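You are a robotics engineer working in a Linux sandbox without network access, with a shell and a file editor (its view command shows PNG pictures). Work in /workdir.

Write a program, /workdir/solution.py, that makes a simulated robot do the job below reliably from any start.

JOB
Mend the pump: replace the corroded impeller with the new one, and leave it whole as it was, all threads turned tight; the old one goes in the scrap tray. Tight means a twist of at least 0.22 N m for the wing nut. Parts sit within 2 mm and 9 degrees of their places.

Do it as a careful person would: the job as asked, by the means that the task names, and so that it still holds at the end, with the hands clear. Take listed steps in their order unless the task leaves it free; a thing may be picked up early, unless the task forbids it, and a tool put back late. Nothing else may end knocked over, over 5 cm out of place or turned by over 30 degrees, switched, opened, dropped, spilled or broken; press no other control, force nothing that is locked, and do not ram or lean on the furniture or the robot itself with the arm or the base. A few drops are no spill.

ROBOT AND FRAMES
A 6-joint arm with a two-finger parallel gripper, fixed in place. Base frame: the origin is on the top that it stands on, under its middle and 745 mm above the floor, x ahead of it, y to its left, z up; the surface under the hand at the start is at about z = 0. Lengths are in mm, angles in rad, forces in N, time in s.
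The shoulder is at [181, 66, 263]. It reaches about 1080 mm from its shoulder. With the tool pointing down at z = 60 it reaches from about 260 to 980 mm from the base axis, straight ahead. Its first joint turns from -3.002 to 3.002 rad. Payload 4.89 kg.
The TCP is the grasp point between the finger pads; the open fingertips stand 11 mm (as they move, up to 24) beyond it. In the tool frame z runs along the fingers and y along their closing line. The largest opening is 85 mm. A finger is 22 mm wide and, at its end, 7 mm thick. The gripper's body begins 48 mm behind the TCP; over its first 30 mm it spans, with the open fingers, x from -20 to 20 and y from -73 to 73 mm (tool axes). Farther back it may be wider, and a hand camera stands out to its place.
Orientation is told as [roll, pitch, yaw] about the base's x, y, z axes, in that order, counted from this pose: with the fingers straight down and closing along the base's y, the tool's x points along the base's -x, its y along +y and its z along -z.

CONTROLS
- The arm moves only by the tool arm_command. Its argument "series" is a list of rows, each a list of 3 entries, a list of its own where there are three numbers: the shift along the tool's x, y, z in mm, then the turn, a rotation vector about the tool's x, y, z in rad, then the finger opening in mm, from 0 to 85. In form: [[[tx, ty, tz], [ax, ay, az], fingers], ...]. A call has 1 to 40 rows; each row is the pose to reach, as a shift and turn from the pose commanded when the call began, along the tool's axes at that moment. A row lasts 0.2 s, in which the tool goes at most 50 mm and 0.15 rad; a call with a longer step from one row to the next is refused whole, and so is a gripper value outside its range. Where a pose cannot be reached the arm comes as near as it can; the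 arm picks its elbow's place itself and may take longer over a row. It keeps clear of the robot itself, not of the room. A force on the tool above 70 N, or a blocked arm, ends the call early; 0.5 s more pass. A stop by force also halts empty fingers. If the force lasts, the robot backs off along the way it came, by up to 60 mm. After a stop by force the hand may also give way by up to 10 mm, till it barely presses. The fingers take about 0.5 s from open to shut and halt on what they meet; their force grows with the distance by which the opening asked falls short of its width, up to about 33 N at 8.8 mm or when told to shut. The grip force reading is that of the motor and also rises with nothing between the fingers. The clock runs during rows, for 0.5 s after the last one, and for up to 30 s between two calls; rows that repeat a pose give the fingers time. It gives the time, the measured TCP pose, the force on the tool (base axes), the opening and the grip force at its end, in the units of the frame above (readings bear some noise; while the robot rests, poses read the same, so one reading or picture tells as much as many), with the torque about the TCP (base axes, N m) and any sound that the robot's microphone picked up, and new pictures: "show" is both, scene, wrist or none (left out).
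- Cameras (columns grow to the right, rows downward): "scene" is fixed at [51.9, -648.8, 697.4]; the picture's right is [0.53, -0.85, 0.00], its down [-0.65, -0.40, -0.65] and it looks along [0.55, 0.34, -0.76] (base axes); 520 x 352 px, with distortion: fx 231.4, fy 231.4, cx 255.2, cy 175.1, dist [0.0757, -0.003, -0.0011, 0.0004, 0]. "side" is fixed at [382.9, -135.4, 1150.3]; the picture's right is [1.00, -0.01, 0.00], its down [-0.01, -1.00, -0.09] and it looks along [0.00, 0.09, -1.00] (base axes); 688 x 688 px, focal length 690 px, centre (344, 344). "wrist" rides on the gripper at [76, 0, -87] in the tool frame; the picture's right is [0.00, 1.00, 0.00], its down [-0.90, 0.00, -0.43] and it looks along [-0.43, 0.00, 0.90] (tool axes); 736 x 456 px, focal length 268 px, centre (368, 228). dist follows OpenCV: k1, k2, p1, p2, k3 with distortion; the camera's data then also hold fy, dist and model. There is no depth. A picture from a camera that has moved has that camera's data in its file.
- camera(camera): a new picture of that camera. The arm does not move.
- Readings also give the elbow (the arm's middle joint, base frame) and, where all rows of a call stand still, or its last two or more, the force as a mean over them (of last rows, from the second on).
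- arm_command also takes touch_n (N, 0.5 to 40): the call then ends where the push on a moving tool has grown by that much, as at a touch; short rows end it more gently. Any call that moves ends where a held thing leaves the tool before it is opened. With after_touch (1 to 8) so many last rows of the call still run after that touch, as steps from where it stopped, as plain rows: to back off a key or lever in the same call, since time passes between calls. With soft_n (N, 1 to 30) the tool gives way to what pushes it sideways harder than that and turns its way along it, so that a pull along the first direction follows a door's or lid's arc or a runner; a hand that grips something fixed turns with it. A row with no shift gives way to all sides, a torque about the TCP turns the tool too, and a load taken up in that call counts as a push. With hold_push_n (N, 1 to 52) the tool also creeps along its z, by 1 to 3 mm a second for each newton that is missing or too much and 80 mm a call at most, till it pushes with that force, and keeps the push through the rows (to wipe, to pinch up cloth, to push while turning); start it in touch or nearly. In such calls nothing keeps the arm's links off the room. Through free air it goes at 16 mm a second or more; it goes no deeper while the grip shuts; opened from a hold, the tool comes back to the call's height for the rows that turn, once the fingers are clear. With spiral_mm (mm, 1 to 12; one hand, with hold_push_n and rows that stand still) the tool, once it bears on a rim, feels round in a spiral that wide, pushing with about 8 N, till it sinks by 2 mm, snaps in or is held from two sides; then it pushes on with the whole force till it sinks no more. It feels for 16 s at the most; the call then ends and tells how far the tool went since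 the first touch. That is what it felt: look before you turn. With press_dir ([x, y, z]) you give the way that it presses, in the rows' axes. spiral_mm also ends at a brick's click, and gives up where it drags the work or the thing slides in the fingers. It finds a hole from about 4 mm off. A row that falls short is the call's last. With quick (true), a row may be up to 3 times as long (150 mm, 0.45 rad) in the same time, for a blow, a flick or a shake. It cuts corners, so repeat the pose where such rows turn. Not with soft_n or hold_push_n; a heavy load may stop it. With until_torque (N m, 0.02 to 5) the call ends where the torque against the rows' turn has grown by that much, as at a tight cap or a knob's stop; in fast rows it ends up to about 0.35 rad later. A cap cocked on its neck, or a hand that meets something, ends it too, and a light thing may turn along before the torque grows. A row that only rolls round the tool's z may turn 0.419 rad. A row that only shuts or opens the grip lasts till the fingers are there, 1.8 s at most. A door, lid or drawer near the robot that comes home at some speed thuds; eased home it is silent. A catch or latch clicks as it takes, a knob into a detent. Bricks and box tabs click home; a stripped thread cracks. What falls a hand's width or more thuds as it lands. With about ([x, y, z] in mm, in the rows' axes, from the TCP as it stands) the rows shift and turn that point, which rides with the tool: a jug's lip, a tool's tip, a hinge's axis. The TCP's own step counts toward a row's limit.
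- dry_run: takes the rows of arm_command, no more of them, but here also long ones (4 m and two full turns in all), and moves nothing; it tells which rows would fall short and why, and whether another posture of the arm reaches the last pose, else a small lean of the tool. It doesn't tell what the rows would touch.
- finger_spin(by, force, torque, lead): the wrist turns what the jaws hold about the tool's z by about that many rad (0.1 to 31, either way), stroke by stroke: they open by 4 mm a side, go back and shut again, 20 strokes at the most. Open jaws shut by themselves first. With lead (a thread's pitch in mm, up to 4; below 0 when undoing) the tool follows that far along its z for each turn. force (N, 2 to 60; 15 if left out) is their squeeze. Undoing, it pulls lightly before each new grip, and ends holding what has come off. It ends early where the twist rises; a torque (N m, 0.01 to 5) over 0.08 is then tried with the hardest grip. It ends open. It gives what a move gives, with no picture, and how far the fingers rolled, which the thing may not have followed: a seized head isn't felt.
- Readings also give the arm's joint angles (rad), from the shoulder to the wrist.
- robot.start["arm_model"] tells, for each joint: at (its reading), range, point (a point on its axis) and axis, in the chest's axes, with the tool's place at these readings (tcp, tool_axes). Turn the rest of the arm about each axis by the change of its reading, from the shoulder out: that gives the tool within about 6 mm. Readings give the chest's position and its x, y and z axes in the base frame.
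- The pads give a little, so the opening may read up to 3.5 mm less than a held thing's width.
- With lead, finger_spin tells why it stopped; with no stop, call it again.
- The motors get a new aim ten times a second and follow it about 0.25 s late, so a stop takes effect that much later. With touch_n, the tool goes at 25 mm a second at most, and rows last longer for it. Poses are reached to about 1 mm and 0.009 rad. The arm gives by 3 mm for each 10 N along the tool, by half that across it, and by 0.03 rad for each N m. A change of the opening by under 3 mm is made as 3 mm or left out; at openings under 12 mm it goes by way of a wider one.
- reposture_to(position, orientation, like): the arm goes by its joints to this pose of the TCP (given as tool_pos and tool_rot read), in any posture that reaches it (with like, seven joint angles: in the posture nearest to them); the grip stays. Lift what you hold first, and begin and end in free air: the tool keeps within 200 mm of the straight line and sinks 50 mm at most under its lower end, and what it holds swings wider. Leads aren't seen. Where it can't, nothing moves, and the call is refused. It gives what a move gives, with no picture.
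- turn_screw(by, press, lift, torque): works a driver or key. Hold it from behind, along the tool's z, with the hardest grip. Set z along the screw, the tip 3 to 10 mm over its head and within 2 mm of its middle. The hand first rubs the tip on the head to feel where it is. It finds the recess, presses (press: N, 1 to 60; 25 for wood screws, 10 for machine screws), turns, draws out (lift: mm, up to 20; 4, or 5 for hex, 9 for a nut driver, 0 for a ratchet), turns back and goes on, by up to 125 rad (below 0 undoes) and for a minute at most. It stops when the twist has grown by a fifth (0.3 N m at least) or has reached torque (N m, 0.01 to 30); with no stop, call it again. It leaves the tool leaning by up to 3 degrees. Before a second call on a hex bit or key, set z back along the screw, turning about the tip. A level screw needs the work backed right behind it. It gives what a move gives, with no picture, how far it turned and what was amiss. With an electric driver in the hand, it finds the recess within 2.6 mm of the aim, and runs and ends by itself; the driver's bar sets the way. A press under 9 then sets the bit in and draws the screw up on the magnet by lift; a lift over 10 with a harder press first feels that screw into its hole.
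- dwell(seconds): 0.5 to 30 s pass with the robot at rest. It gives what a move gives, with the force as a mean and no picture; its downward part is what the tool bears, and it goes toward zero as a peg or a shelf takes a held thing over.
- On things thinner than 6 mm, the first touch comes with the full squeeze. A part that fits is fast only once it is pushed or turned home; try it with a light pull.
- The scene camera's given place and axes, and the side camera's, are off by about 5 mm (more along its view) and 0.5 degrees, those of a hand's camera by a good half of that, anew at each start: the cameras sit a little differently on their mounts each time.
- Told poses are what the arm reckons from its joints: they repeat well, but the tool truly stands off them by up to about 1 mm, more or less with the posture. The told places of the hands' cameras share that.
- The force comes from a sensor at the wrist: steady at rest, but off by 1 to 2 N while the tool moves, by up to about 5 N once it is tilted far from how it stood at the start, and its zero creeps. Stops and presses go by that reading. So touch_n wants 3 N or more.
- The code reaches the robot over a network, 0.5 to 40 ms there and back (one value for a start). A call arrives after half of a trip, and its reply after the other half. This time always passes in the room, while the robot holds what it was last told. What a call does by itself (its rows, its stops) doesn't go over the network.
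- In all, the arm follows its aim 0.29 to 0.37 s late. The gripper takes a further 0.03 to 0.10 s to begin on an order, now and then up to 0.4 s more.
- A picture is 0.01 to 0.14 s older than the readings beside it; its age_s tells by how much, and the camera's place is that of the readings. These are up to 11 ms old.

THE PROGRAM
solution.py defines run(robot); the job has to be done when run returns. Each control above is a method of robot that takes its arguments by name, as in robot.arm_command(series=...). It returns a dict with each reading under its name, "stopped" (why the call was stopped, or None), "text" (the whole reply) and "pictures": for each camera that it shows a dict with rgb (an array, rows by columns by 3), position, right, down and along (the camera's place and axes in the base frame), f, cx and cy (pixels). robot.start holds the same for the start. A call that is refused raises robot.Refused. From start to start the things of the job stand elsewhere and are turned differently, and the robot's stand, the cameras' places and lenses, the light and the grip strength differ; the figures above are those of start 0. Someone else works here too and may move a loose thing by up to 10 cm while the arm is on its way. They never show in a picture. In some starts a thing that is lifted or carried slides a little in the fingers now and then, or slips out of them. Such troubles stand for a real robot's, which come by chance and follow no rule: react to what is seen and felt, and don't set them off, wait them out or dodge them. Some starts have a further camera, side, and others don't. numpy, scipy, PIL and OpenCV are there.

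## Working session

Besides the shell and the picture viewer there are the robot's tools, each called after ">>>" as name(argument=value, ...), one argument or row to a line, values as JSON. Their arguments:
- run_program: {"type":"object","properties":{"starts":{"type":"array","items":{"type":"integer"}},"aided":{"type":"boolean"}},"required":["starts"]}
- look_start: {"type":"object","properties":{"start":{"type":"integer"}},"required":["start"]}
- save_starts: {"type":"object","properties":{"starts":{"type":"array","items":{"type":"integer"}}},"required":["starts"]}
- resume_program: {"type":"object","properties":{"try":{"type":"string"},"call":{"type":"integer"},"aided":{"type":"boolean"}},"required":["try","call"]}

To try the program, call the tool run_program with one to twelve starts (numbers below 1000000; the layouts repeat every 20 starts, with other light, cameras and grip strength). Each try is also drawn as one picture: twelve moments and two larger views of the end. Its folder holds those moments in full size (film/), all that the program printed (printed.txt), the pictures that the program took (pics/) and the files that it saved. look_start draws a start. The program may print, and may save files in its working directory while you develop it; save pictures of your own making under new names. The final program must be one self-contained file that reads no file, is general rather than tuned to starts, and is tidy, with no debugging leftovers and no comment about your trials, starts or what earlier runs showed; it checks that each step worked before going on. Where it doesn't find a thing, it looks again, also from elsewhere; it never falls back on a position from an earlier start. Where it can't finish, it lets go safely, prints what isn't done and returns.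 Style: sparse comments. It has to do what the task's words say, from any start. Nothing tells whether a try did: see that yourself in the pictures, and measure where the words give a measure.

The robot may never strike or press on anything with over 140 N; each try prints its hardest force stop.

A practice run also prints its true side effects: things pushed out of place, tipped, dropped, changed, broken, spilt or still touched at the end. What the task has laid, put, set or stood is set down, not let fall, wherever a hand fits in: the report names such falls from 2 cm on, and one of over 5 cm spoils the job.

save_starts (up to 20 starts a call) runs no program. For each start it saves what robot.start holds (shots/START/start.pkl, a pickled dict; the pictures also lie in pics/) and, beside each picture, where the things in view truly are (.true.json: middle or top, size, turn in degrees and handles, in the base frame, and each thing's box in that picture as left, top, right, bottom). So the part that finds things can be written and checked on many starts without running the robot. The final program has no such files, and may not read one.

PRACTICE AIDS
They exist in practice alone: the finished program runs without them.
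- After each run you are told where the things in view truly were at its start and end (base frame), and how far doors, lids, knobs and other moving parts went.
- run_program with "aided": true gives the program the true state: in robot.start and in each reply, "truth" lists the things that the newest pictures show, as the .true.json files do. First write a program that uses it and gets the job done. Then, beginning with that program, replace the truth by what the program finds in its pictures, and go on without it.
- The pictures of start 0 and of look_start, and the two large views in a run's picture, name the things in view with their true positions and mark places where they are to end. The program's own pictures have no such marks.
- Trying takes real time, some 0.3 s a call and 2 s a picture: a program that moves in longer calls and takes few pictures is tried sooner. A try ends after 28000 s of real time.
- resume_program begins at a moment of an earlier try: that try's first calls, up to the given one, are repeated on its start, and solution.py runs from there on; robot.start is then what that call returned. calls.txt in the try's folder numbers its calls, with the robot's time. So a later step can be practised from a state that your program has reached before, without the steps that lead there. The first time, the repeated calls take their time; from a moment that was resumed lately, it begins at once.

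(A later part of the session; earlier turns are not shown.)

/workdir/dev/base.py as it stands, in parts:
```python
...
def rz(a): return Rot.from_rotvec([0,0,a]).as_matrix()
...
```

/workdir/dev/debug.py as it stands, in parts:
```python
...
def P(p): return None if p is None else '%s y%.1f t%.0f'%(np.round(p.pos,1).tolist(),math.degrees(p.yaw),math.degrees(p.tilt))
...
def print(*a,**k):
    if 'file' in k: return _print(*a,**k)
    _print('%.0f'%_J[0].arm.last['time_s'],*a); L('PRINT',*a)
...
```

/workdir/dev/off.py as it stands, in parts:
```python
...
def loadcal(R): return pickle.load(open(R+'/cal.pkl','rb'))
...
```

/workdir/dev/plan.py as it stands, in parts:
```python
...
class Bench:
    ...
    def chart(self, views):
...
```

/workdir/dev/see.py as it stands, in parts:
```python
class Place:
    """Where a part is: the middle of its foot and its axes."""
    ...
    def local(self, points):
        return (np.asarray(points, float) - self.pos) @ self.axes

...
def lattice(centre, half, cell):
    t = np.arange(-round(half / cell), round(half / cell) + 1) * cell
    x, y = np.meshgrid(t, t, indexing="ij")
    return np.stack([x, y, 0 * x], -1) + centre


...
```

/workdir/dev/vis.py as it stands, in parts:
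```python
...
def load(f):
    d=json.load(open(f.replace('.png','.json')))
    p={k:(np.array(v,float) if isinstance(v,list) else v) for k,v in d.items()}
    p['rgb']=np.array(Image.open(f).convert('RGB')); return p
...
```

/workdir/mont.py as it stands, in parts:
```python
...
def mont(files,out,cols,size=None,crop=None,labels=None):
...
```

```bash
cd /workdir && python3 -c "
import pickle,pprint
d=pickle.load(open('shots/0/start.pkl','rb')); pprint.pprint(d['arm_model'],width=200); print(d['joint angles'],d['elbow'],d['chest position'])"; echo S5; awk '$1>335' runs/022_start5/log.txt | cut -c1-250 | grep -v -E "> match" | head -70
```

```text
{'at': [-1.07425, -0.07767, 0.0, 1.84411, 1.76592, 1.57045, -1.07582],
 'axis': [[0.0, 0.0, 1.0], [0.8792, 0.4764, 0.0], [0.0, 0.0, 0.0], [0.8792, 0.4764, 0.0], [-0.8792, -0.4764, 0.0], [-0.4764, 0.8792, 0.0006], [-0.0001, 0.0007, -1.0]],
 'point': [[60.0, 0.0, 0.0], [181.3, 65.7, 0.0], [181.3, 65.7, 0.0], [50.5, 32.3, 423.8], [233.6, -305.8, 347.5], [345.3, -245.3, 347.5], [392.9, -333.1, 247.4]],
 'range': [[-2.96706, 2.96706], [-1.65806, 1.95477], [0.0, 0.0], [0.03491, 2.86234], [-1.15192, 4.76475], [-2.96706, 2.96706], [-3.05433, 3.05433]],
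 'slides': [False, False, False, False, False, False, False],
 'tcp': [392.9, -333.0, 105.4],
 'tool_axes': [[-1.0, -0.0015, 0.0001], [-0.0015, 1.0, 0.0007], [-0.0001, 0.0007, -1.0]]}
[-1.073, -0.077, 0.0, 1.845, 1.766, 1.571, -1.075] [50.0, 31.9, 687.0] [-0.1, 0.0, 263.1]
S5
 336.6 #92   > outline [-0.048, 0.109, 0.002, 0.0, 0.0, 0.018] share 0.96
 336.6 #92   > refit cover [432.3, -346.1, 150.0] y-45.0 t0 TRUE [432.6, -345.4, 176.0] y-45.0 t0 0.1s
 336.6 #93 lift_cover/take 6 {'touch_n': 5} [431.7, -345.8, 204.7] [-0.0, -0.01, -0.78] w 64.0 F [-0.1, -0.3, -0.4] Tz 0.01    d019_take
 338.7 #93   > outline [0.968, -0.602, -0.0, 0.0, 0.0, 0.037] share 0.75
 338.7 #93   > refit cover [432.2, -345.8, 150.0] y135.1 t0 TRUE [432.6, -345.4, 176.0] y-45.0 t0 0.1s
 338.7 #93   > grasp cover plain  w 40 yaw -0.78 lean [0. 0. 0.]
 338.7 #94 _close_on/close_on 2  [432.6, -345.9, 203.8] [-0.0, -0.01, -0.78] w 64.0 F [0.2, -0.5, -0.2] Tz 0.02    
 340.0 #95 _close_on/close_on 3  [432.5, -345.8, 204.1] [0.0, -0.0, -0.78] w 40.0 F [0.48, -0.46, 0.19] Tz 0.0    
 341.6 #95   > hold cover in hand [ 0.5 -0.  54.1] 0.0s
 341.6 #96 lift_cover/lift 5  [432.2, -345.2, 229.4] [0.0, -0.0, -0.78] w 40.0 F [-0.2, -0.3, -5.5] Tz 0.0    
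 343.3 #96   > spots cover [[692.0, -138.0, 0.0], [340.0, -538.0, 0.0], [612.0, -182.0, 0.0]] 0.2s
 343.3 #98 park/set_down 24  [503.0, -289.0, 232.5] [-0.0, 0.0, -0.69] w 0.0 F [0.1, -0.5, -0.6] Tz 0.01 stopped in row 8: the held thing left the tool; the commanded pose is    
 345.7 #99 park/set_down 0 {'seconds': 2} [503.0, -288.8, 232.5] [0.0, 0.0, -0.69] w 0.0 F [-0.23, -0.64, -0.53] Tz 0.0    
 345.7 #99 PRINT Trying again: the cover slipped out
 345.7 #101 search/look_round 21  [521.7, -253.7, 329.8] [-0.0, 0.0, 1.06] w 85.2 F [-0.05, -0.97, -0.59] Tz 0.0    d020_look_round
 353.2 #103 search/look_round 20  [529.3, -318.2, 329.8] [0.0, 0.0, -0.83] w 85.2 F [0.31, -0.41, -0.53] Tz 0.0    d021_look_round
 358.1 #105 search/look_round 20  [465.7, -304.3, 329.5] [0.0, 0.0, -2.74] w 85.2 F [0.13, -0.46, -0.87] Tz 0.0    d022_look_round
 362.9 #105   > candidates cover [[548.0, -158.0, 28.0], [364.0, -314.0, 44.0], [368.0, 62.0, 28.0], [472.0, -342.0, 180.0], [456.0, -454.0, 28.0]] 0.2s
 362.9 #107 search/look_closely 26  [614.0, -196.2, 103.0] [0.0, 0.0, -0.52] w 85.2 F [0.3, -0.8, -0.3] Tz 0.01    d023_look_closely
 369.2 #109 search/look_closely 7  [556.5, -162.6, 103.0] [0.0, 0.0, -0.52] w 85.2 F [-0.17, -0.59, -0.28] Tz 0.01    d024_look_closely
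 371.4 #109   > outline [7.894, -6.632, -15.564, 0.055, -0.166, -0.091] share 0.39
 371.4 #109   > outline [10.271, -9.397, -25.678, -0.026, -0.224, -0.065] share 0.38
 371.4 #109   > outline [3.506, -1.27, -7.281, 0.071, -0.196, 0.013] share 0.15
 371.4 #109   > outline [1.821, 0.477, -5.925, -0.039, -0.078, 0.019] share 0.35
 371.4 #109   > examine cover [557.5, -171.3, -15.1] y116.2 t10 TRUE [562.0, -164.0, 26.0] y-57.0 t180 1.0s
 371.4 #109   > outline [-0.01, 0.006, 0.0, 0.0, 0.0, 0.0] share 0.38
 371.4 #109   > refit cover [557.5, -171.3, -15.1] y116.2 t10 TRUE [562.0, -164.0, 26.0] y-57.0 t180 0.0s
 371.4 #111 lift_cover/take 8  [544.8, -168.4, 105.5] [-0.0, -0.09, -0.78] w 60.5 F [0.52, -0.58, -0.39] Tz 0.0    d025_take
 377.6 #111   > outline [1.956, -0.378, -0.0, -0.0, 0.0, 0.073] share 0.34
 377.6 #111   > refit cover None TRUE [562.0, -164.0, 26.0] y-57.0 t180 0.1s
 377.6 #112 lift_cover/take 3  [544.8, -168.4, 105.5] [-0.0, -0.09, -0.78] w 60.5 F [0.6, -0.35, -0.61] Tz 0.0    
 379.1 #113 lift_cover/take 2  [542.0, -165.4, 145.2] [-0.0, -0.09, -0.78] w 60.5 F [0.6, -0.8, -0.7] Tz -0.01    
 380.2 #113 PRINT Trying again: the cover wasn't where it had been seen
 380.2 #115 search/look_round 21  [526.1, -196.0, 329.8] [0.0, 0.0, -2.49] w 85.2 F [0.32, -0.82, -0.46] Tz 0.0    d026_look_round
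 385.2 #117 search/look_round 20  [590.6, -194.3, 330.0] [0.0, 0.0, -0.59] w 85.2 F [-0.09, -0.88, -0.39] Tz 0.01    d027_look_round
 390.0 #119 search/look_round 20  [567.5, -132.7, 330.0] [0.0, -0.0, 1.31] w 85.2 F [0.11, -0.83, -0.62] Tz 0.0    d028_look_round
 394.9 #119   > candidates cover [[560.0, -166.0, 28.0], [460.0, -306.0, 180.0], [376.0, -358.0, 44.0], [348.0, 38.0, 28.0]] 0.3s
 394.9 #121 search/look_closely 21  [625.4, -204.5, 103.0] [0.0, 0.0, -0.52] w 85.2 F [0.2, -0.6, -0.3] Tz 0.02    d029_look_closely
 400.3 #123 search/look_closely 7  [568.5, -170.7, 103.3] [0.0, 0.0, -0.52] w 85.2 F [0.03, -0.42, -0.21] Tz 0.0    d030_look_closely
 402.5 #123   > outline [-3.284, -3.276, -14.098, 0.113, 0.147, -0.086] share 0.42
 402.5 #123   > outline [1.149, -0.152, -3.498, 0.169, -0.014, -0.043] share 0.40
 402.5 #123   > examine cover [541.7, -167.0, -13.6] y116.5 t11 TRUE [562.0, -164.0, 26.0] y-57.0 t180 0.6s
 402.5 #123   > outline [0.004, 0.031, -0.0, 0.0, 0.0, -0.003] share 0.40
 402.5 #123   > refit cover [541.7, -166.9, -13.6] y116.3 t11 TRUE [562.0, -164.0, 26.0] y-57.0 t180 0.1s
 402.5 #125 lift_cover/take 7  [559.3, -178.3, 105.7] [-0.0, 0.17, -0.52] w 60.5 F [-1.24, -0.55, -0.5] Tz -0.02    d031_take
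 408.0 #125   > outline [0.694, -0.008, 0.0, -0.0, -0.0, -0.049] share 0.47
 408.0 #125   > refit cover [542.4, -167.0, -13.6] y113.6 t11 TRUE [562.0, -164.0, 26.0] y-57.0 t180 0.1s
 408.0 #126 lift_cover/take 10 {'touch_n': 5} [554.4, -176.6, 72.3] [-0.0, 0.17, -0.57] w 60.5 F [-0.9, -1.0, 0.8] Tz -0.01 stopped in row 10: the force on the tool changed by as much as was ask   d032_take
 410.6 #126   > outline [0.201, 0.546, 0.0, -0.0, -0.0, -0.04] share 0.39
 410.6 #126   > refit cover [542.6, -166.4, -13.6] y111.3 t11 TRUE [562.0, -164.0, 26.0] y-57.0 t180 0.0s
 410.6 #127 lift_cover/take 3  [554.4, -176.6, 72.4] [-0.0, 0.17, -0.57] w 60.5 F [-0.9, -1.08, 0.73] Tz -0.01    
 412.0 #128 lift_cover/take 1  [560.1, -179.8, 111.4] [-0.0, 0.17, -0.57] w 60.5 F [-0.7, -1.3, -0.6] Tz -0.03    
 412.9 #128 PRINT Trying again: the cover wasn't where it had been seen
 412.9 #130 lift_cover/take 7  [557.3, -181.6, 106.0] [-0.0, 0.17, -0.78] w 60.5 F [-1.1, -0.8, 0.1] Tz -0.02    d033_take
 417.7 #130   > outline [-0.158, -0.61, 0.0, -0.0, -0.0, 0.028] share 0.38
 417.7 #130   > refit cover None TRUE [562.0, -164.0, 26.0] y-57.0 t180 0.0s
 417.7 #131 lift_cover/take 3  [557.3, -181.6, 106.0] [-0.0, 0.17, -0.78] w 60.5 F [-1.12, -0.99, 0.13] Tz -0.02    
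 419.2 #132 lift_cover/take 2  [562.3, -185.6, 145.5] [-0.0, 0.17, -0.78] w 60.5 F [-1.3, -0.8, -0.2] Tz -0.04    
 420.3 #132 PRINT Trying again: the cover wasn't where it had been seen
 420.3 #134 search/look_round 21  [510.3, -190.7, 329.7] [-0.0, 0.0, -2.5] w 85.2 F [0.2, -0.81, -0.55] Tz -0.01    d034_look_round
 425.3 #136 search/look_round 20  [575.9, -189.4, 329.8] [0.0, 0.0, -0.6] w 85.2 F [-0.14, -0.72, -0.65] Tz 0.01    d035_look_round
 430.2 #138 search/look_round 20  [552.8, -128.2, 329.9] [-0.0, 0.0, 1.3] w 85.2 F [0.44, -0.7, -0.67] Tz 0.0    d036_look_round
 435.0 #138   > candidates cover [[560.0, -166.0, 28.0], [440.0, -298.0, 180.0], [372.0, -362.0, 44.0], [352.0, 34.0, 28.0], [448.0, -510.0, 28.0]] 0.2s
 435.0 #140 search/look_closely 21  [625.9, -204.3, 103.0] [0.0, 0.0, -0.52] w 85.2 F [0.0, -0.6, -0.2] Tz 0.01    d037_look_closely
 440.4 #142 search/look_closely 7  [568.8, -171.4, 103.0] [0.0, 0.0, -0.52] w 85.2 F [-0.24, -0.49, -0.49] Tz 0.0    d038_look_closely
 442.6 #142   > outline [-1.007, -5.545, -15.02, -0.019, -0.145, -0.007] share 0.41
 442.6 #142   > outline [-3.653, -0.218, -3.733, 0.126, -0.024, 0.002] share 0.47
 442.6 #142   > examine cover [550.1, -166.8, -13.5] y117.0 t7 TRUE [562.0, -164.0, 26.0] y-57.0 t180 0.6s
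 442.6 #142   > outline [0.825, -1.623, 0.001, -0.0, 0.0, 0.065] share 0.20
 442.6 #142   > refit cover None TRUE [562.0, -164.0, 26.0] y-57.0 t180 0.2s
```

```bash
cd /workdir && cat mont.py | head -20; grep -n "72 N\|passed its limit" runs/022_start9/log.txt runs/022_start16/log.txt | cut -c1-330; grep "passed its limit" -r runs/022_start9/calls.txt runs/022_start16/calls.txt | cut -c1-600; tail -5 runs/022_start9/log.txt | cut -c1-300; echo S10; awk '$1>405' runs/022_start10/log.txt | cut -c1-250 | grep -v -E "outline|> match|  dry" | head -40; python3 - <<'E'
from PIL import Image
ims=[Image.open('/workdir/runs/'+f).convert('RGB') for f in ['022_start5/d020_look_round.png','022_start5/d024_look_closely.png','022_start9/d034_look_closely.png','022_start9/d035_look_closely.png','022_start16/d000_pump_guesses.png','022_start5/d023_look_closely.png']]
W=Image.new('RGB',(736*2,456*3))
for i,m in enumerate(ims): W.paste(m,((i%2)*736,(i//2)*456))
W.save('/tmp/a.png')
E
```

```text
import sys, numpy as np
from PIL import Image, ImageDraw
def mont(files,out,cols,size=None,crop=None,labels=None):
    ims=[]
    for i,f in enumerate(files):
        im=Image.open(f).convert('RGB') if isinstance(f,str) else Image.fromarray(f)
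        if crop: im=im.crop(crop)
        if size: im=im.resize(size,Image.LANCZOS)
        ImageDraw.Draw(im).text((3,3),str(labels[i]) if labels else (f[-28:] if isinstance(f,str) else str(i)),fill=(255,255,0))
        ims.append(im)
    w=max(i.size[0] for i in ims);h=max(i.size[1] for i in ims)
    rows=(len(ims)+cols-1)//cols
    M=Image.new('RGB',(w*cols,h*rows))
    for i,im in enumerate(ims): M.paste(im,((i%cols)*w,(i//cols)*h))
    M.save(out)
runs/022_start9/log.txt:287: 440.9 #225 run/withdraw 7  [207.3, -406.1, 86.6] [-0.12, 1.03, -0.14] w 68.3 F [-1.9, 0.7, 0.6] Tz 0.13 stopped in row 3: the force on the tool passed its limit at 72 N (the    
runs/022_start16/log.txt:18:  10.1 #19 survey/pump_guesses 38  [575.1, -608.3, 452.8] [0.04, -0.02, -1.02] w 77.6 F [0.2, -0.2, 1.3] Tz -0.01 stopped in row 20: the force on the tool passed its limit at 84 N (the   d000_pump_guesses
 435.0 #222    dry fetch/take row 21, 22, 23, 24, 25, 26, 27, 28, 29, 30 (row 21: the arm would meet the robot's body; s
 435.0 #223    dry fetch/take row 27, 28, 29, 30, 31, 32, 33, 34, 35, 36 (row 27: the arm would meet the robot's body; s
 435.0 #223 PRINT Stopped: the second wing nut lies out of reach. Not done: screwing on the second wing nut, screwing on the first wing nut.
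 435.0 #224 run/withdraw 3  [199.5, -402.8, 76.5] [-0.03, 1.0, -0.09] w 71.2 F [-1.71, 0.45, 1.27] Tz 0.13    
 440.9 #225 run/withdraw 7  [207.3, -406.1, 86.6] [-0.12, 1.03, -0.14] w 68.3 F [-1.9, 0.7, 0.6] Tz 0.13 stopped in row 3: the force on the tool passed its limit at 72 N (the    
S10
 405.8 #132   > hold second wing nut in hand [-0.2 -0.  35.6] 0.0s
 405.8 #133 fetch/lift 2  [501.4, -160.5, 45.7] [0.01, 0.0, -0.64] w 4.0 F [0.1, -0.2, -0.2] Tz -0.01    
 406.8 #135 screw_on/start_thread 21  [438.0, -176.1, 113.6] [0.0, -0.0, -0.44] w 0.0 F [0.0, -0.4, -0.4] Tz -0.01 stopped in row 7: the held thing left the tool; the commanded pose is    
 408.7 #136 screw_on/start_thread 0 {'seconds': 2} [437.9, -176.2, 113.6] [0.0, -0.0, -0.44] w 0.0 F [0.31, -0.31, -0.41] Tz 0.0    
 408.7 #136 PRINT Trying again: the second wing nut slipped out
 408.7 #138 search/look_round 18  [454.7, -139.8, 329.9] [-0.0, 0.0, 1.14] w 85.2 F [-0.26, -0.46, -0.2] Tz 0.0    d033_look_round
 415.5 #140 search/look_round 20  [467.2, -204.1, 329.9] [-0.0, 0.0, -0.76] w 85.2 F [0.07, -0.02, -0.04] Tz 0.0    d034_look_round
 420.3 #142 search/look_round 20  [402.9, -194.6, 329.7] [0.0, 0.0, -2.66] w 85.2 F [0.5, -0.08, -0.26] Tz 0.0    d035_look_round
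 425.1 #142   > candidates second wing nut [[482.0, -165.0, 9.0], [454.0, -41.0, 9.0], [482.0, 23.0, 9.0], [470.0, -9.0, 9.0], [410.0, -25.0, 9.0], [138.0, 159.0, 9.0]] 0.4s
 425.1 #144 search/look_closely 26  [548.0, -203.1, 84.0] [-0.0, 0.0, -0.52] w 85.2 F [-0.2, 0.0, 0.2] Tz 0.03    d036_look_closely
 431.4 #146 search/look_closely 7  [490.9, -169.7, 83.7] [-0.0, 0.0, -0.52] w 85.2 F [-0.12, -0.33, -0.15] Tz 0.02    d037_look_closely
 433.6 #146   > examine second wing nut [487.0, -166.9, 0.4] y145.2 t20 TRUE [485.0, -165.0, 11.0] y-33.0 t0 3.2s
 433.6 #146   > refit second wing nut [486.4, -166.5, 2.5] y145.1 t20 TRUE [485.0, -165.0, 11.0] y-33.0 t0 0.1s
 433.6 #148 fetch/take 9  [460.6, -148.2, 88.9] [-0.0, -0.35, -0.61] w 29.2 F [1.89, -0.47, -0.28] Tz 0.0    d038_take
 442.0 #148   > refit second wing nut [481.0, -161.7, 2.5] y-34.5 t20 TRUE [485.0, -165.0, 11.0] y-33.0 t0 0.1s
 442.0 #149 fetch/take 10 {'touch_n': 5} [471.0, -155.3, 54.9] [-0.0, -0.35, -0.61] w 29.2 F [1.2, -0.6, -0.5] Tz 0.03    d039_take
 444.8 #149   > refit second wing nut [484.1, -165.0, 2.5] y142.6 t20 TRUE [485.0, -165.0, 11.0] y-33.0 t0 0.1s
 444.8 #150 fetch/take 7 {'touch_n': 5} [476.4, -159.3, 31.5] [0.0, -0.36, -0.66] w 29.2 F [1.8, -0.7, -0.9] Tz 0.01    d040_take
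 447.0 #150   > refit second wing nut [489.3, -166.8, 2.5] y-38.8 t20 TRUE [485.0, -165.0, 11.0] y-33.0 t0 0.1s
 447.0 #151 fetch/take 3  [476.4, -159.3, 31.6] [0.0, -0.36, -0.66] w 29.2 F [1.78, -0.66, -0.94] Tz 0.0    
 448.4 #152 fetch/take 2  [465.5, -151.0, 68.5] [0.0, -0.36, -0.66] w 29.2 F [1.7, -1.1, -1.8] Tz 0.0    
 449.4 #152 PRINT Trying again: the second wing nut wasn't where it had been seen
 449.4 #154 fetch/take 13  [513.0, -186.8, 88.8] [-0.0, 0.35, -0.68] w 29.2 F [-1.1, 0.7, 0.5] Tz -0.01    d041_take
 455.2 #154   > refit second wing nut [486.5, -166.5, 2.5] y145.8 t20 TRUE [485.0, -165.0, 11.0] y-33.0 t0 0.1s
 455.2 #155 fetch/take 11 {'touch_n': 5} [496.2, -173.0, 55.8] [-0.0, 0.35, -0.6] w 29.2 F [-1.1, 0.1, 0.9] Tz -0.03    d042_take
 458.1 #155   > refit second wing nut [486.5, -166.4, 2.5] y145.8 t20 TRUE [485.0, -165.0, 11.0] y-33.0 t0 0.1s
 458.1 #156 fetch/take 8 {'touch_n': 5} [488.8, -167.4, 31.4] [-0.0, 0.35, -0.6] w 29.2 F [-0.8, 0.5, 0.5] Tz 0.0    d043_take
 460.5 #156   > refit second wing nut [486.4, -166.5, 2.5] y144.4 t20 TRUE [485.0, -165.0, 11.0] y-33.0 t0 0.1s
 460.5 #156   > grasp second wing nut ODD low w 15 yaw -0.63 lean [0.2  0.28 0.  ]
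 460.5 #157 _close_on/close_on 11 {'touch_n': 3} [488.8, -167.9, 26.5] [-0.0, 0.34, -0.63] w 29.2 F [-1.2, 0.1, 1.8] Tz -0.03 stopped in row 9: the force on the tool changed by as much as was aske   
 463.0 #158 _close_on/close_on 2  [489.7, -167.9, 27.5] [-0.0, 0.34, -0.63] w 29.2 F [-1.6, 0.3, 1.1] Tz -0.05    
 464.0 #159 _close_on/close_on 3  [489.7, -167.9, 27.4] [-0.0, 0.35, -0.64] w 14.8 F [-1.29, 0.08, 1.0] Tz -0.05    
 465.5 #159   > hold second wing nut in hand [-5.2 -0.  24.6] 0.0s
 465.5 #160 fetch/lift 2  [489.6, -167.8, 37.6] [-0.0, 0.35, -0.64] w 14.8 F [-0.5, 0.1, 0.1] Tz -0.04    
 466.5 #160   > spots second wing nut [[502.0, -161.0, 0.0], [546.0, -173.0, 0.0], [546.0, -125.0, 0.0]] 0.3s
 466.5 #160 PRINT Stopped: there is no room for the second wing nut. Not done: screwing on the second wing nut, screwing on the first wing nut.
 466.5 #160   > spots second wing nut [[502.0, -161.0, 0.0], [546.0, -173.0, 0.0], [546.0, -125.0, 0.0]] 0.3s
 466.5 #161 run/withdraw 6 {'touch_n': 3} [489.9, -168.0, 26.9] [-0.0, 0.35, -0.64] w 14.8 F [-1.2, 0.4, 1.5] Tz -0.02 stopped in row 6: the force on the tool changed by as much as was aske   
 469.7 #162 run/withdraw 3  [489.9, -168.0, 26.8] [-0.0, 0.35, -0.64] w 32.8 F [-1.32, 0.68, 1.04] Tz -0.03    
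 471.1 #163 run/withdraw 8  [496.0, -174.0, 330.6] [-0.0, 0.34, -0.64] w 32.8 F [-1.2, 0.3, 0.5] Tz -0.06    
```

View /tmp/a.png

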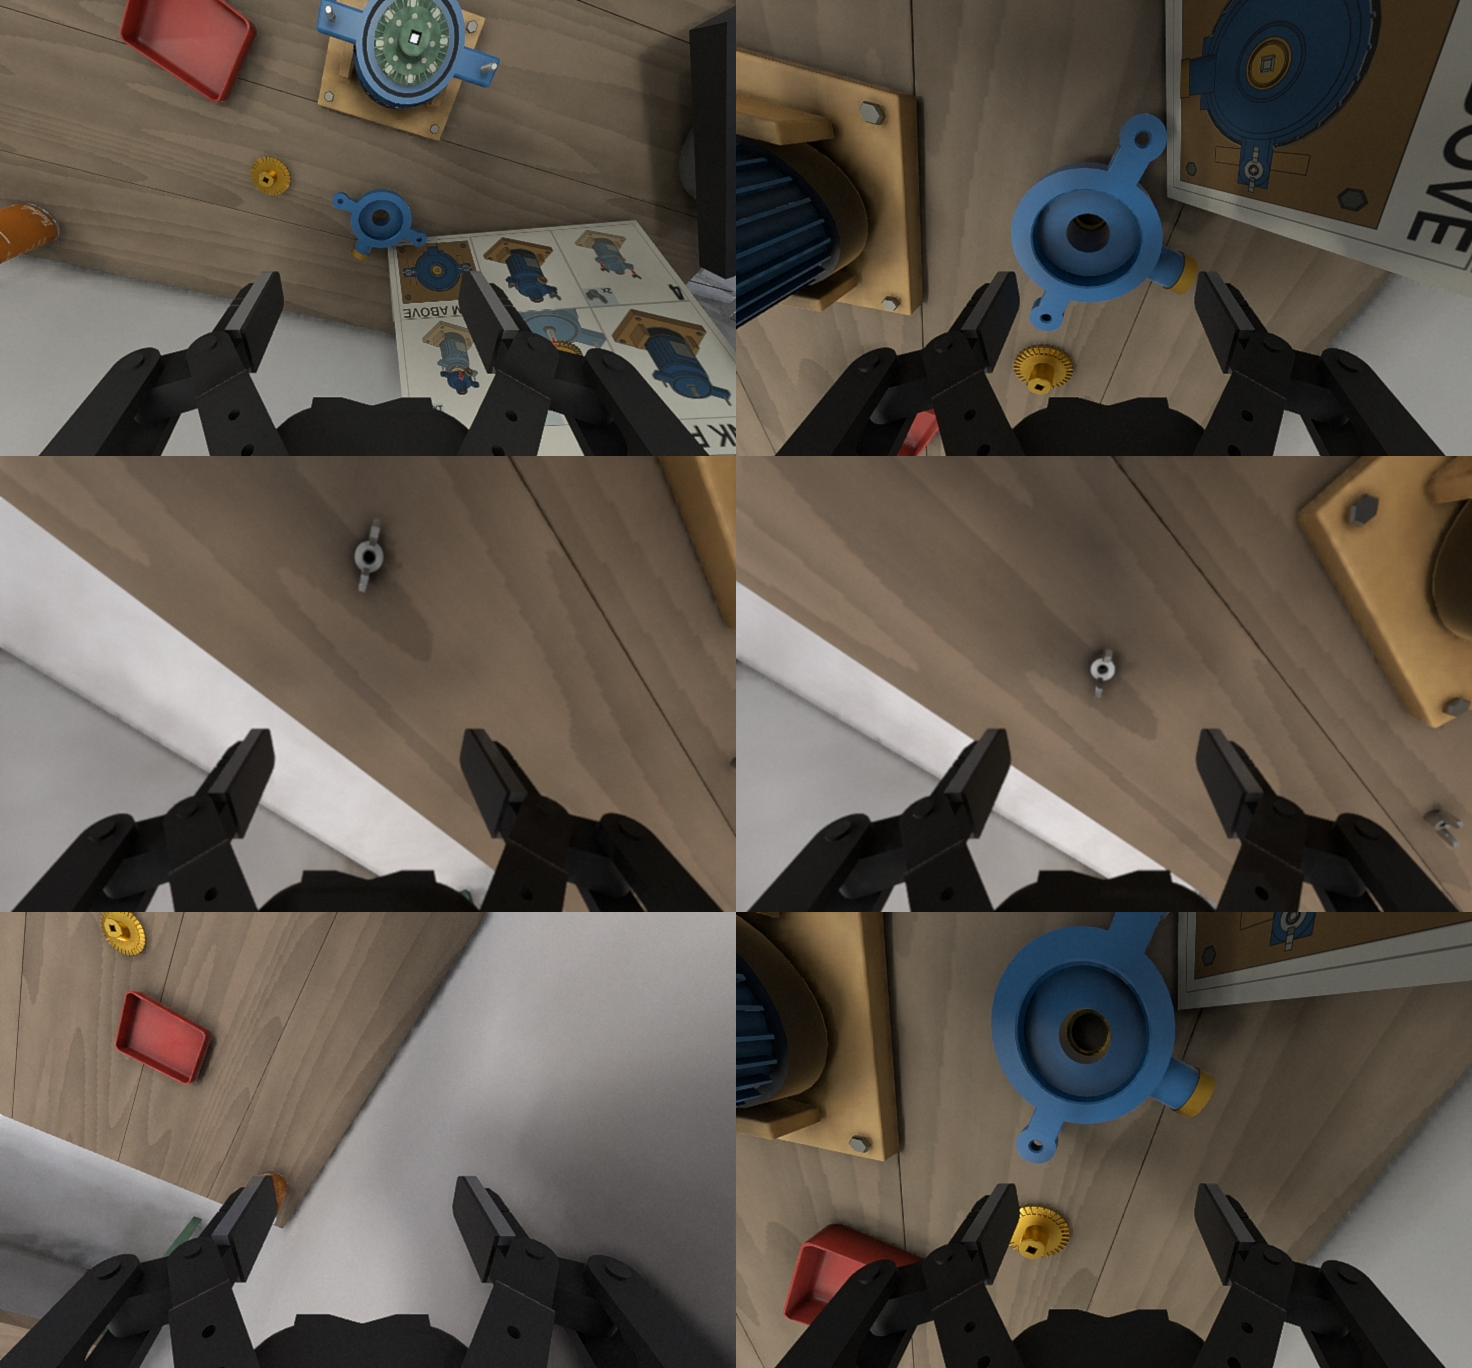

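```bash
cd /workdir && head -20 runs/022_start16/calls.txt | cut -c1-500; python3 - <<'E'
from PIL import Image
import pickle,numpy as np
ims=[Image.open('/workdir/shots/%s/pics/000_%s.png'%(s,c)).convert('RGB') for s,c in [(16,'scene'),(16,'side'),(16,'wrist')]]
W=Image.new('RGB',(736+688,688+160))
W.paste(ims[0],(0,0));W.paste(ims[1],(736,0));W.paste(ims[2],(0,360));W.save('/tmp/a.png')
for s in range(40):
    d=pickle.load(open('shots/%d/start.pkl'%s,'rb')); print(s,d['tool_pos'],d['pictures']['scene']['position'].round(),d['pictures']['side']['position'].round(),np.round(d['joint angles'],2)[[0,1,3,4,5,6]])
E
```

```text
1 0.4 s dry_run
2 0.4 s dry_run
3 0.5 s dry_run
4 0.6 s dry_run
5 0.6 s dry_run
6 0.7 s dry_run
7 0.7 s dry_run
8 0.8 s dry_run
9 0.8 s dry_run
10 0.9 s dry_run
11 1.0 s dry_run
12 1.1 s dry_run
13 1.4 s dry_run
14 1.4 s dry_run
15 10.1 s arm_command
16 14.5 s arm_command
17 16.0 s arm_command
18 16.3 s dry_run
19 22.3 s arm_command
20 22.5 s dry_run
0 [392.9, -333.0, 368.5] [  52. -649.  697.] [ 383. -135. 1150.] [-1.07 -0.08  1.84  1.77  1.57 -1.08]
1 [516.7, -183.7, 382.5] [ 220. -646.  696.] [  28. -365. 1158.] [-0.66 -0.03  1.76  1.73  1.57 -0.66]
2 [84.6, -511.2, 423.4] [ 400. -499.  857.] [ 167. -633. 1166.] [-1.79  0.01  1.62  1.63  1.57 -1.79]
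3 [460.0, -122.6, 362.7] [  52. -500.  857.] [ -48. -401. 1130.] [-0.62 -0.21  1.97  1.76  1.57 -0.62]
4 [566.5, 3.7, 363.5] [ 401. -648.  698.] [ 359.  -92. 1203.] [-0.26  0.01  1.77  1.78  1.57 -0.26]
5 [421.4, -368.8, 450.6] [ 222. -650.  857.] [ 583. -100. 1064.] [-1.06  0.02  1.54  1.56  1.57 -1.06]
6 [280.7, -433.4, 447.5] [  50. -648.  857.] [ 391.  -38. 1124.] [-1.38 -0.06  1.62  1.57  1.57 -1.38]
7 [401.8, -474.7, 399.1] [  50. -649.  857.] [ 598. -295. 1187.] [-1.18  0.19  1.48  1.67  1.57 -1.18]
8 [536.9, -133.3, 411.7] [ 222. -500.  857.] [ 267. -558. 1090.] [-0.55 -0.03  1.69  1.66  1.57 -0.55]
9 [496.9, -330.9, 394.0] [ 222. -499.  858.] [ 236. -491. 1182.] [-0.9   0.1   1.6   1.7   1.57 -0.9 ]
10 [164.1, -412.7, 383.9] [ 400. -648.  697.] [ 367. -128. 1092.] [-1.64 -0.2   1.91  1.71  1.57 -1.64]
11 [555.7, -19.9, 424.1] [ 400. -498.  697.] [ 394. -491. 1148.] [-0.31 -0.03  1.66  1.63  1.57 -0.31]
12 [476.9, -66.7, 426.7] [ 399. -499.  857.] [  69. -339. 1158.] [-0.48 -0.22  1.81  1.6   1.57 -0.48]
13 [115.7, -439.1, 401.7] [ 398. -650.  697.] [ 281. -365. 1168.] [-1.75 -0.16  1.83  1.67  1.57 -1.75]
14 [342.6, -316.8, 394.1] [  51. -498.  697.] [ 462. -217. 1148.] [-1.16 -0.21  1.89  1.68  1.57 -1.16]
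15 [265.6, -420.2, 399.9] [  52. -651.  857.] [ 103. -553. 1180.] [-1.41 -0.1   1.78  1.68  1.57 -1.41]
16 [-348.5, -692.7, 429.2] [ 398. -500.  697.] [  10. -758. 1212.] [-2.27  0.87  0.35  1.22  1.57 -2.27]
17 [74.9, -547.3, 441.2] [ 399. -648.  857.] [ 536. -244. 1127.] [-1.79  0.09  1.49  1.58  1.57 -1.79]
18 [458.6, -179.6, 381.4] [ 222. -500.  857.] [ 256. -477. 1146.] [-0.74 -0.17  1.89  1.72  1.57 -0.74]
19 [124.8, -491.5, 383.6] [ 220. -647.  698.] [ 212. -120. 1247.] [-1.71 -0.02  1.75  1.73  1.57 -1.71]
20 [608.2, -69.3, 419.0] [ 400. -498.  857.] [ 419. -506. 1431.] [-0.37  0.11  1.53  1.63  1.57 -0.37]
21 [217.3, -390.9, 445.4] [ 401. -648.  698.] [ 554.  -69. 1165.] [-1.51 -0.22  1.77  1.55  1.57 -1.51]
22 [498.4, -398.9, 383.1] [ 222. -648.  858.] [ 309.  122. 1138.] [-0.96  0.21  1.5   1.71  1.57 -0.97]
23 [550.6, -312.6, 357.5] [  52. -650.  698.] [ 169. -762. 1439.] [-0.8   0.2   1.58  1.78  1.57 -0.8 ]
24 [600.2, -63.0, 461.6] [ 221. -648.  858.] [   6. -381. 1161.] [-0.36  0.09  1.44  1.52  1.57 -0.36]
25 [520.8, -351.8, 379.2] [ 221. -499.  857.] [ 490. -439. 1100.] [-0.88  0.18  1.54  1.72  1.57 -0.88]
26 [412.1, -317.8, 368.9] [ 399. -648.  697.] [ 208.   33. 1125.] [-1.02 -0.07  1.84  1.77  1.57 -1.02]
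27 [323.4, -326.9, 434.8] [ 222. -500.  698.] [ 628. -516. 1149.] [-1.22 -0.22  1.8   1.57  1.57 -1.22]
28 [129.9, -430.7, 389.8] [ 400. -499.  857.] [ 555. -200. 1102.] [-1.72 -0.18  1.87  1.7   1.57 -1.72]
29 [606.3, -2.9, 401.9] [ 221. -648.  858.] [ 154. -353. 1148.] [-0.25  0.09  1.58  1.68  1.57 -0.25]
30 [532.3, -62.9, 439.7] [ 401. -498.  697.] [ 292. -462. 1065.] [-0.42 -0.08  1.67  1.58  1.57 -0.42]
31 [480.3, 35.3, 438.5] [ 222. -498.  698.] [ 218. -392. 1160.] [-0.24 -0.22  1.78  1.56  1.57 -0.24]
32 [237.0, -421.7, 410.3] [ 398. -649.  697.] [ 330.   17. 1195.] [-1.47 -0.13  1.78  1.65  1.57 -1.47]
33 [74.0, -537.1, 370.9] [ 398. -500.  697.] [ 333. -114. 1131.] [-1.8   0.08  1.68  1.76  1.57 -1.8 ]
34 [276.7, -502.5, 422.5] [ 401. -648.  857.] [ 330.  -10. 1155.] [-1.41  0.09  1.53  1.63  1.57 -1.41]
35 [270.1, -494.2, 438.3] [  52. -649.  697.] [-211. -442. 1494.] [-1.42  0.07  1.52  1.58  1.57 -1.42]
36 [-316.8, -708.5, 426.5] [  49. -650.  857.] [ 217. -382. 1256.] [-2.23  0.86  0.38  1.24  1.57 -2.23]
37 [161.3, -504.7, 362.4] [ 399. -650.  697.] [ 142. -335. 1153.] [-1.64  0.03  1.75  1.79  1.57 -1.63]
38 [490.3, -34.0, 407.6] [ 219. -648.  857.] [ 427. -319. 1183.] [-0.39 -0.19  1.84  1.65  1.57 -0.39]
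39 [487.9, 53.3, 387.5] [  50. -648.  857.] [ 396. -313. 1212.] [-0.19 -0.19  1.89  1.7   1.57 -0.19]
```

View /tmp/a.png

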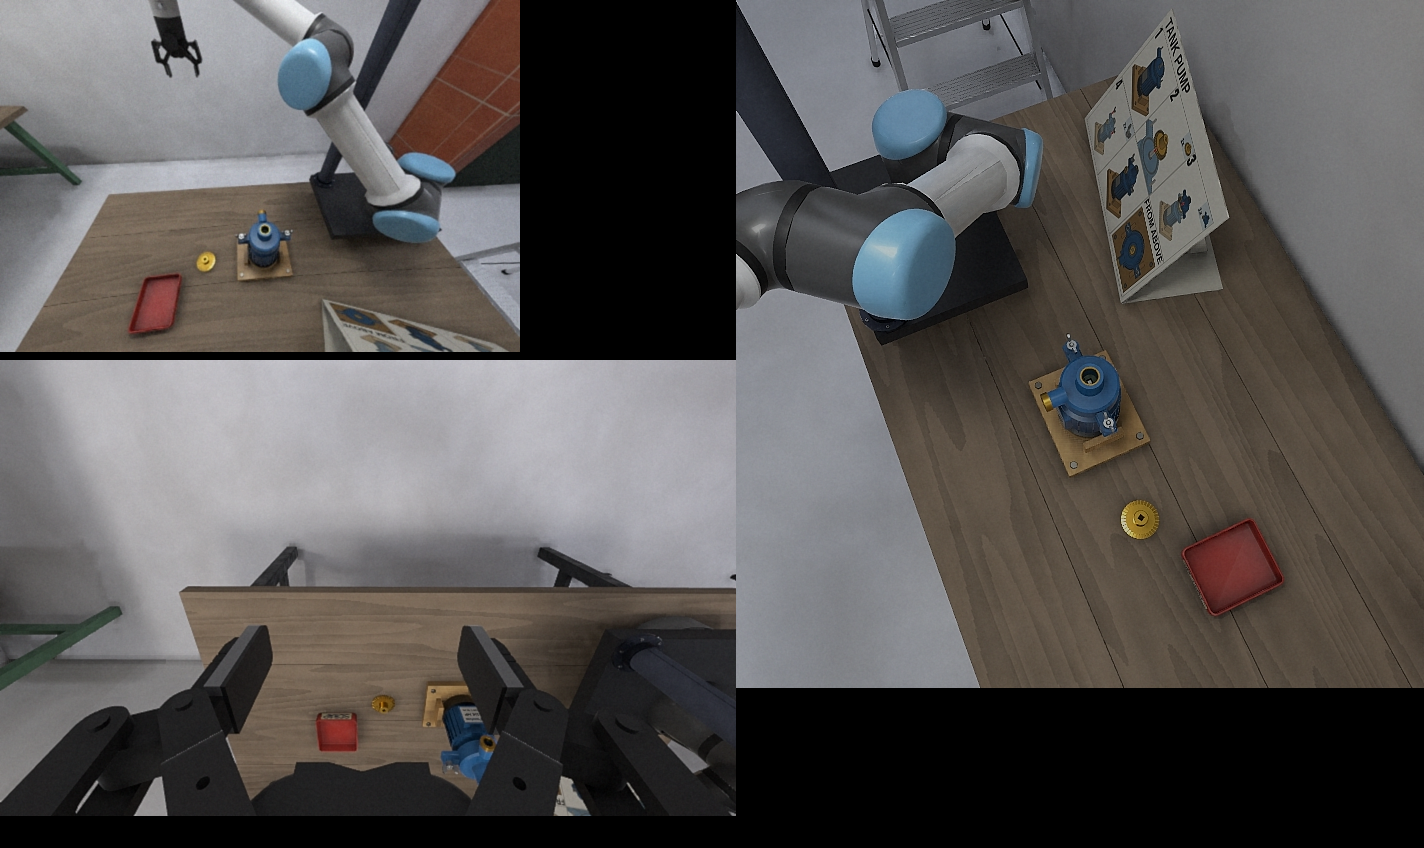

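```bash
cd /workdir
cat > dev/t6.py <<'E'
from off import *
ims=[]
for R in sorted(glob.glob('/workdir/runs/022_*')):
    cal=loadcal(R); ch=np.array(Image.open(R+'/chart.png'))>0
    pump=Place(cal['c'],rz(cal['yaw'])); P=pump.local(lattice(pump.pos,700,4))
    t=P[ch[...,2]]; c=P[ch[...,0]]
    print(R[14:],'yaw %.2f'%cal['yaw'],'table',t.min(0)[:2].round(),t.max(0)[:2].round(),'base',pump.local([0,0,0])[:2].round())
    ims.append(np.array(Image.open(R+'/chart.png')))
mont(ims,'/tmp/a.png',5,size=(300,300))
E
cd dev; python3 t6.py; grep -n "def go\b" -A22 collect2.py base.py collect.py | head -50
```

```text
022_start10 yaw -0.79 table [-430. -323.] [648. 473.] base [-399.  -12.]
022_start12 yaw -0.79 table [-424. -323.] [650. 473.] base [-300. -112.]
022_start13 yaw -1.58 table [-648. -327.] [629. 474.] base [-500. -213.]
022_start16 yaw -1.57 table [-648. -324.] [676. 472.] base [-450. -162.]
022_start17 yaw -0.79 table [-430. -339.] [645. 470.] base [-400.  -12.]
022_start18 yaw -0.78 table [-642. -324.] [648. 473.] base [-400. -112.]
022_start2 yaw -0.79 table [-637. -323.] [651. 473.] base [-500.  -12.]
022_start5 yaw -0.78 table [-645. -326.] [648. 470.] base [-550.  -60.]
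022_start9 yaw -0.78 table [-718. -323.] [651. 473.] base [-450.  -12.]
collect2.py:26:    def go(s,pos,yaw=None,g=None,tag=None,**kw):
collect2.py-27-        a=s.a; a.trim()
collect2.py-28-        p=Pose(pos,a.cmd.yaw if yaw is None else yaw,a.cmd.grip if g is None else g)
collect2.py-29-        if tag: kw['show']='wrist'
collect2.py-30-        if not (a.travel(p,**kw) if apart(p.pos,a.cmd.pos)>120 else a.move(p,**kw)): s.say('HALT',tag)
collect2.py-31-        if tag: s.shot(tag)
collect2.py-32-    def over(s,q,z,yaw,ahead=0): return at(q,z)+heading(yaw)*(76-ahead)
collect2.py-33-    def near_yaw(s,q,yaw,period): return min(s.a.yaws(q,yaw,period),key=lambda y:abs(y-s.a.neutral(q)))
collect2.py-34-    def get(s,name,near):
collect2.py-35-        t=truth(s.a.last,name)
collect2.py-36-        if not t:
collect2.py-37-            s.a.move(s.a.cmd,show='both'); t=truth(s.a.last,name)
collect2.py-38-        o=min(t,key=lambda o:apart(tpose(o)[0],near)); q,y=tpose(o)
collect2.py-39-        if apart(q,near)>2.5 or o.get('tilt',0)>2: s.say('MOVED',name,np.round(near),'->',o)
collect2.py-40-        return q,y,o.get('tilt',0)
collect2.py-41-    def rel(s,name,tag):
collect2.py-42-        now=s.a.now
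collect2.py-43-        for o in sorted(truth(s.a.last,name),key=lambda o:np.linalg.norm(np.array(o['centre'])-now.pos))[:1]:
collect2.py-44-            q,y=tpose(o); d=rz(-now.yaw)@(q-now.pos)
collect2.py-45-            odd=np.linalg.norm(d-[0,0,{'wing nut':-24.8,'pump cover':-28}.get(name,-22.5)])>2.2 or o['tilt']>2
collect2.py-46-            if odd: s.say('  held',tag,name,d.round(1),'dyaw',round(math.degrees(wrap(y-now.yaw)),1),'tilt',o['tilt'])
collect2.py-47-            return d,wrap(y-now.yaw)
collect2.py-48-        s.say('  held',tag,name,'not seen'); return np.zeros(3),0
--
base.py:42:    def go(s,p=None,R=None,g=None,step=40,turn=0.14,hold=0,**kw):
base.py-43-        p=s.p if p is None else np.array(p,float); R=s.R if R is None else R; g=s.grip if g is None else g
base.py-44-        rows=s.rows([(p,R,g)],step,turn)
base.py-45-        return s.send(rows+[rows[-1]]*hold,**kw)
base.py-46-    def call(s,name,**kw):
base.py-47-        s.last=getattr(s.r,name)(**kw); s.p,s.R=s.measured(); s.log(name+str(kw)); return s.last
base.py-48-
base.py-49-def truth(rep,name):
base.py-50-    t=rep['truth']
base.py-51-    t=t['things'] if isinstance(t,dict) else t
base.py-52-    return [o for o in t if o['name']==name]
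base.py-53-
base.py-54-def tr(a,name):
base.py-55-    print('    TRUE',[(o['name'],o['centre'],o['yaw'],o['tilt']) for o in truth(a.last,name)])
base.py-56-Z=np.array([0,0,1.])
base.py-57-def roll(p,y0,y1,g,step=0.4,dz=0):
base.py-58-    n=math.ceil(abs(y1-y0)/step)
base.py-59-    return [(p+Z*dz*i/n,down(y0+(y1-y0)*i/n),g) for i in range(1,n+1)]
```

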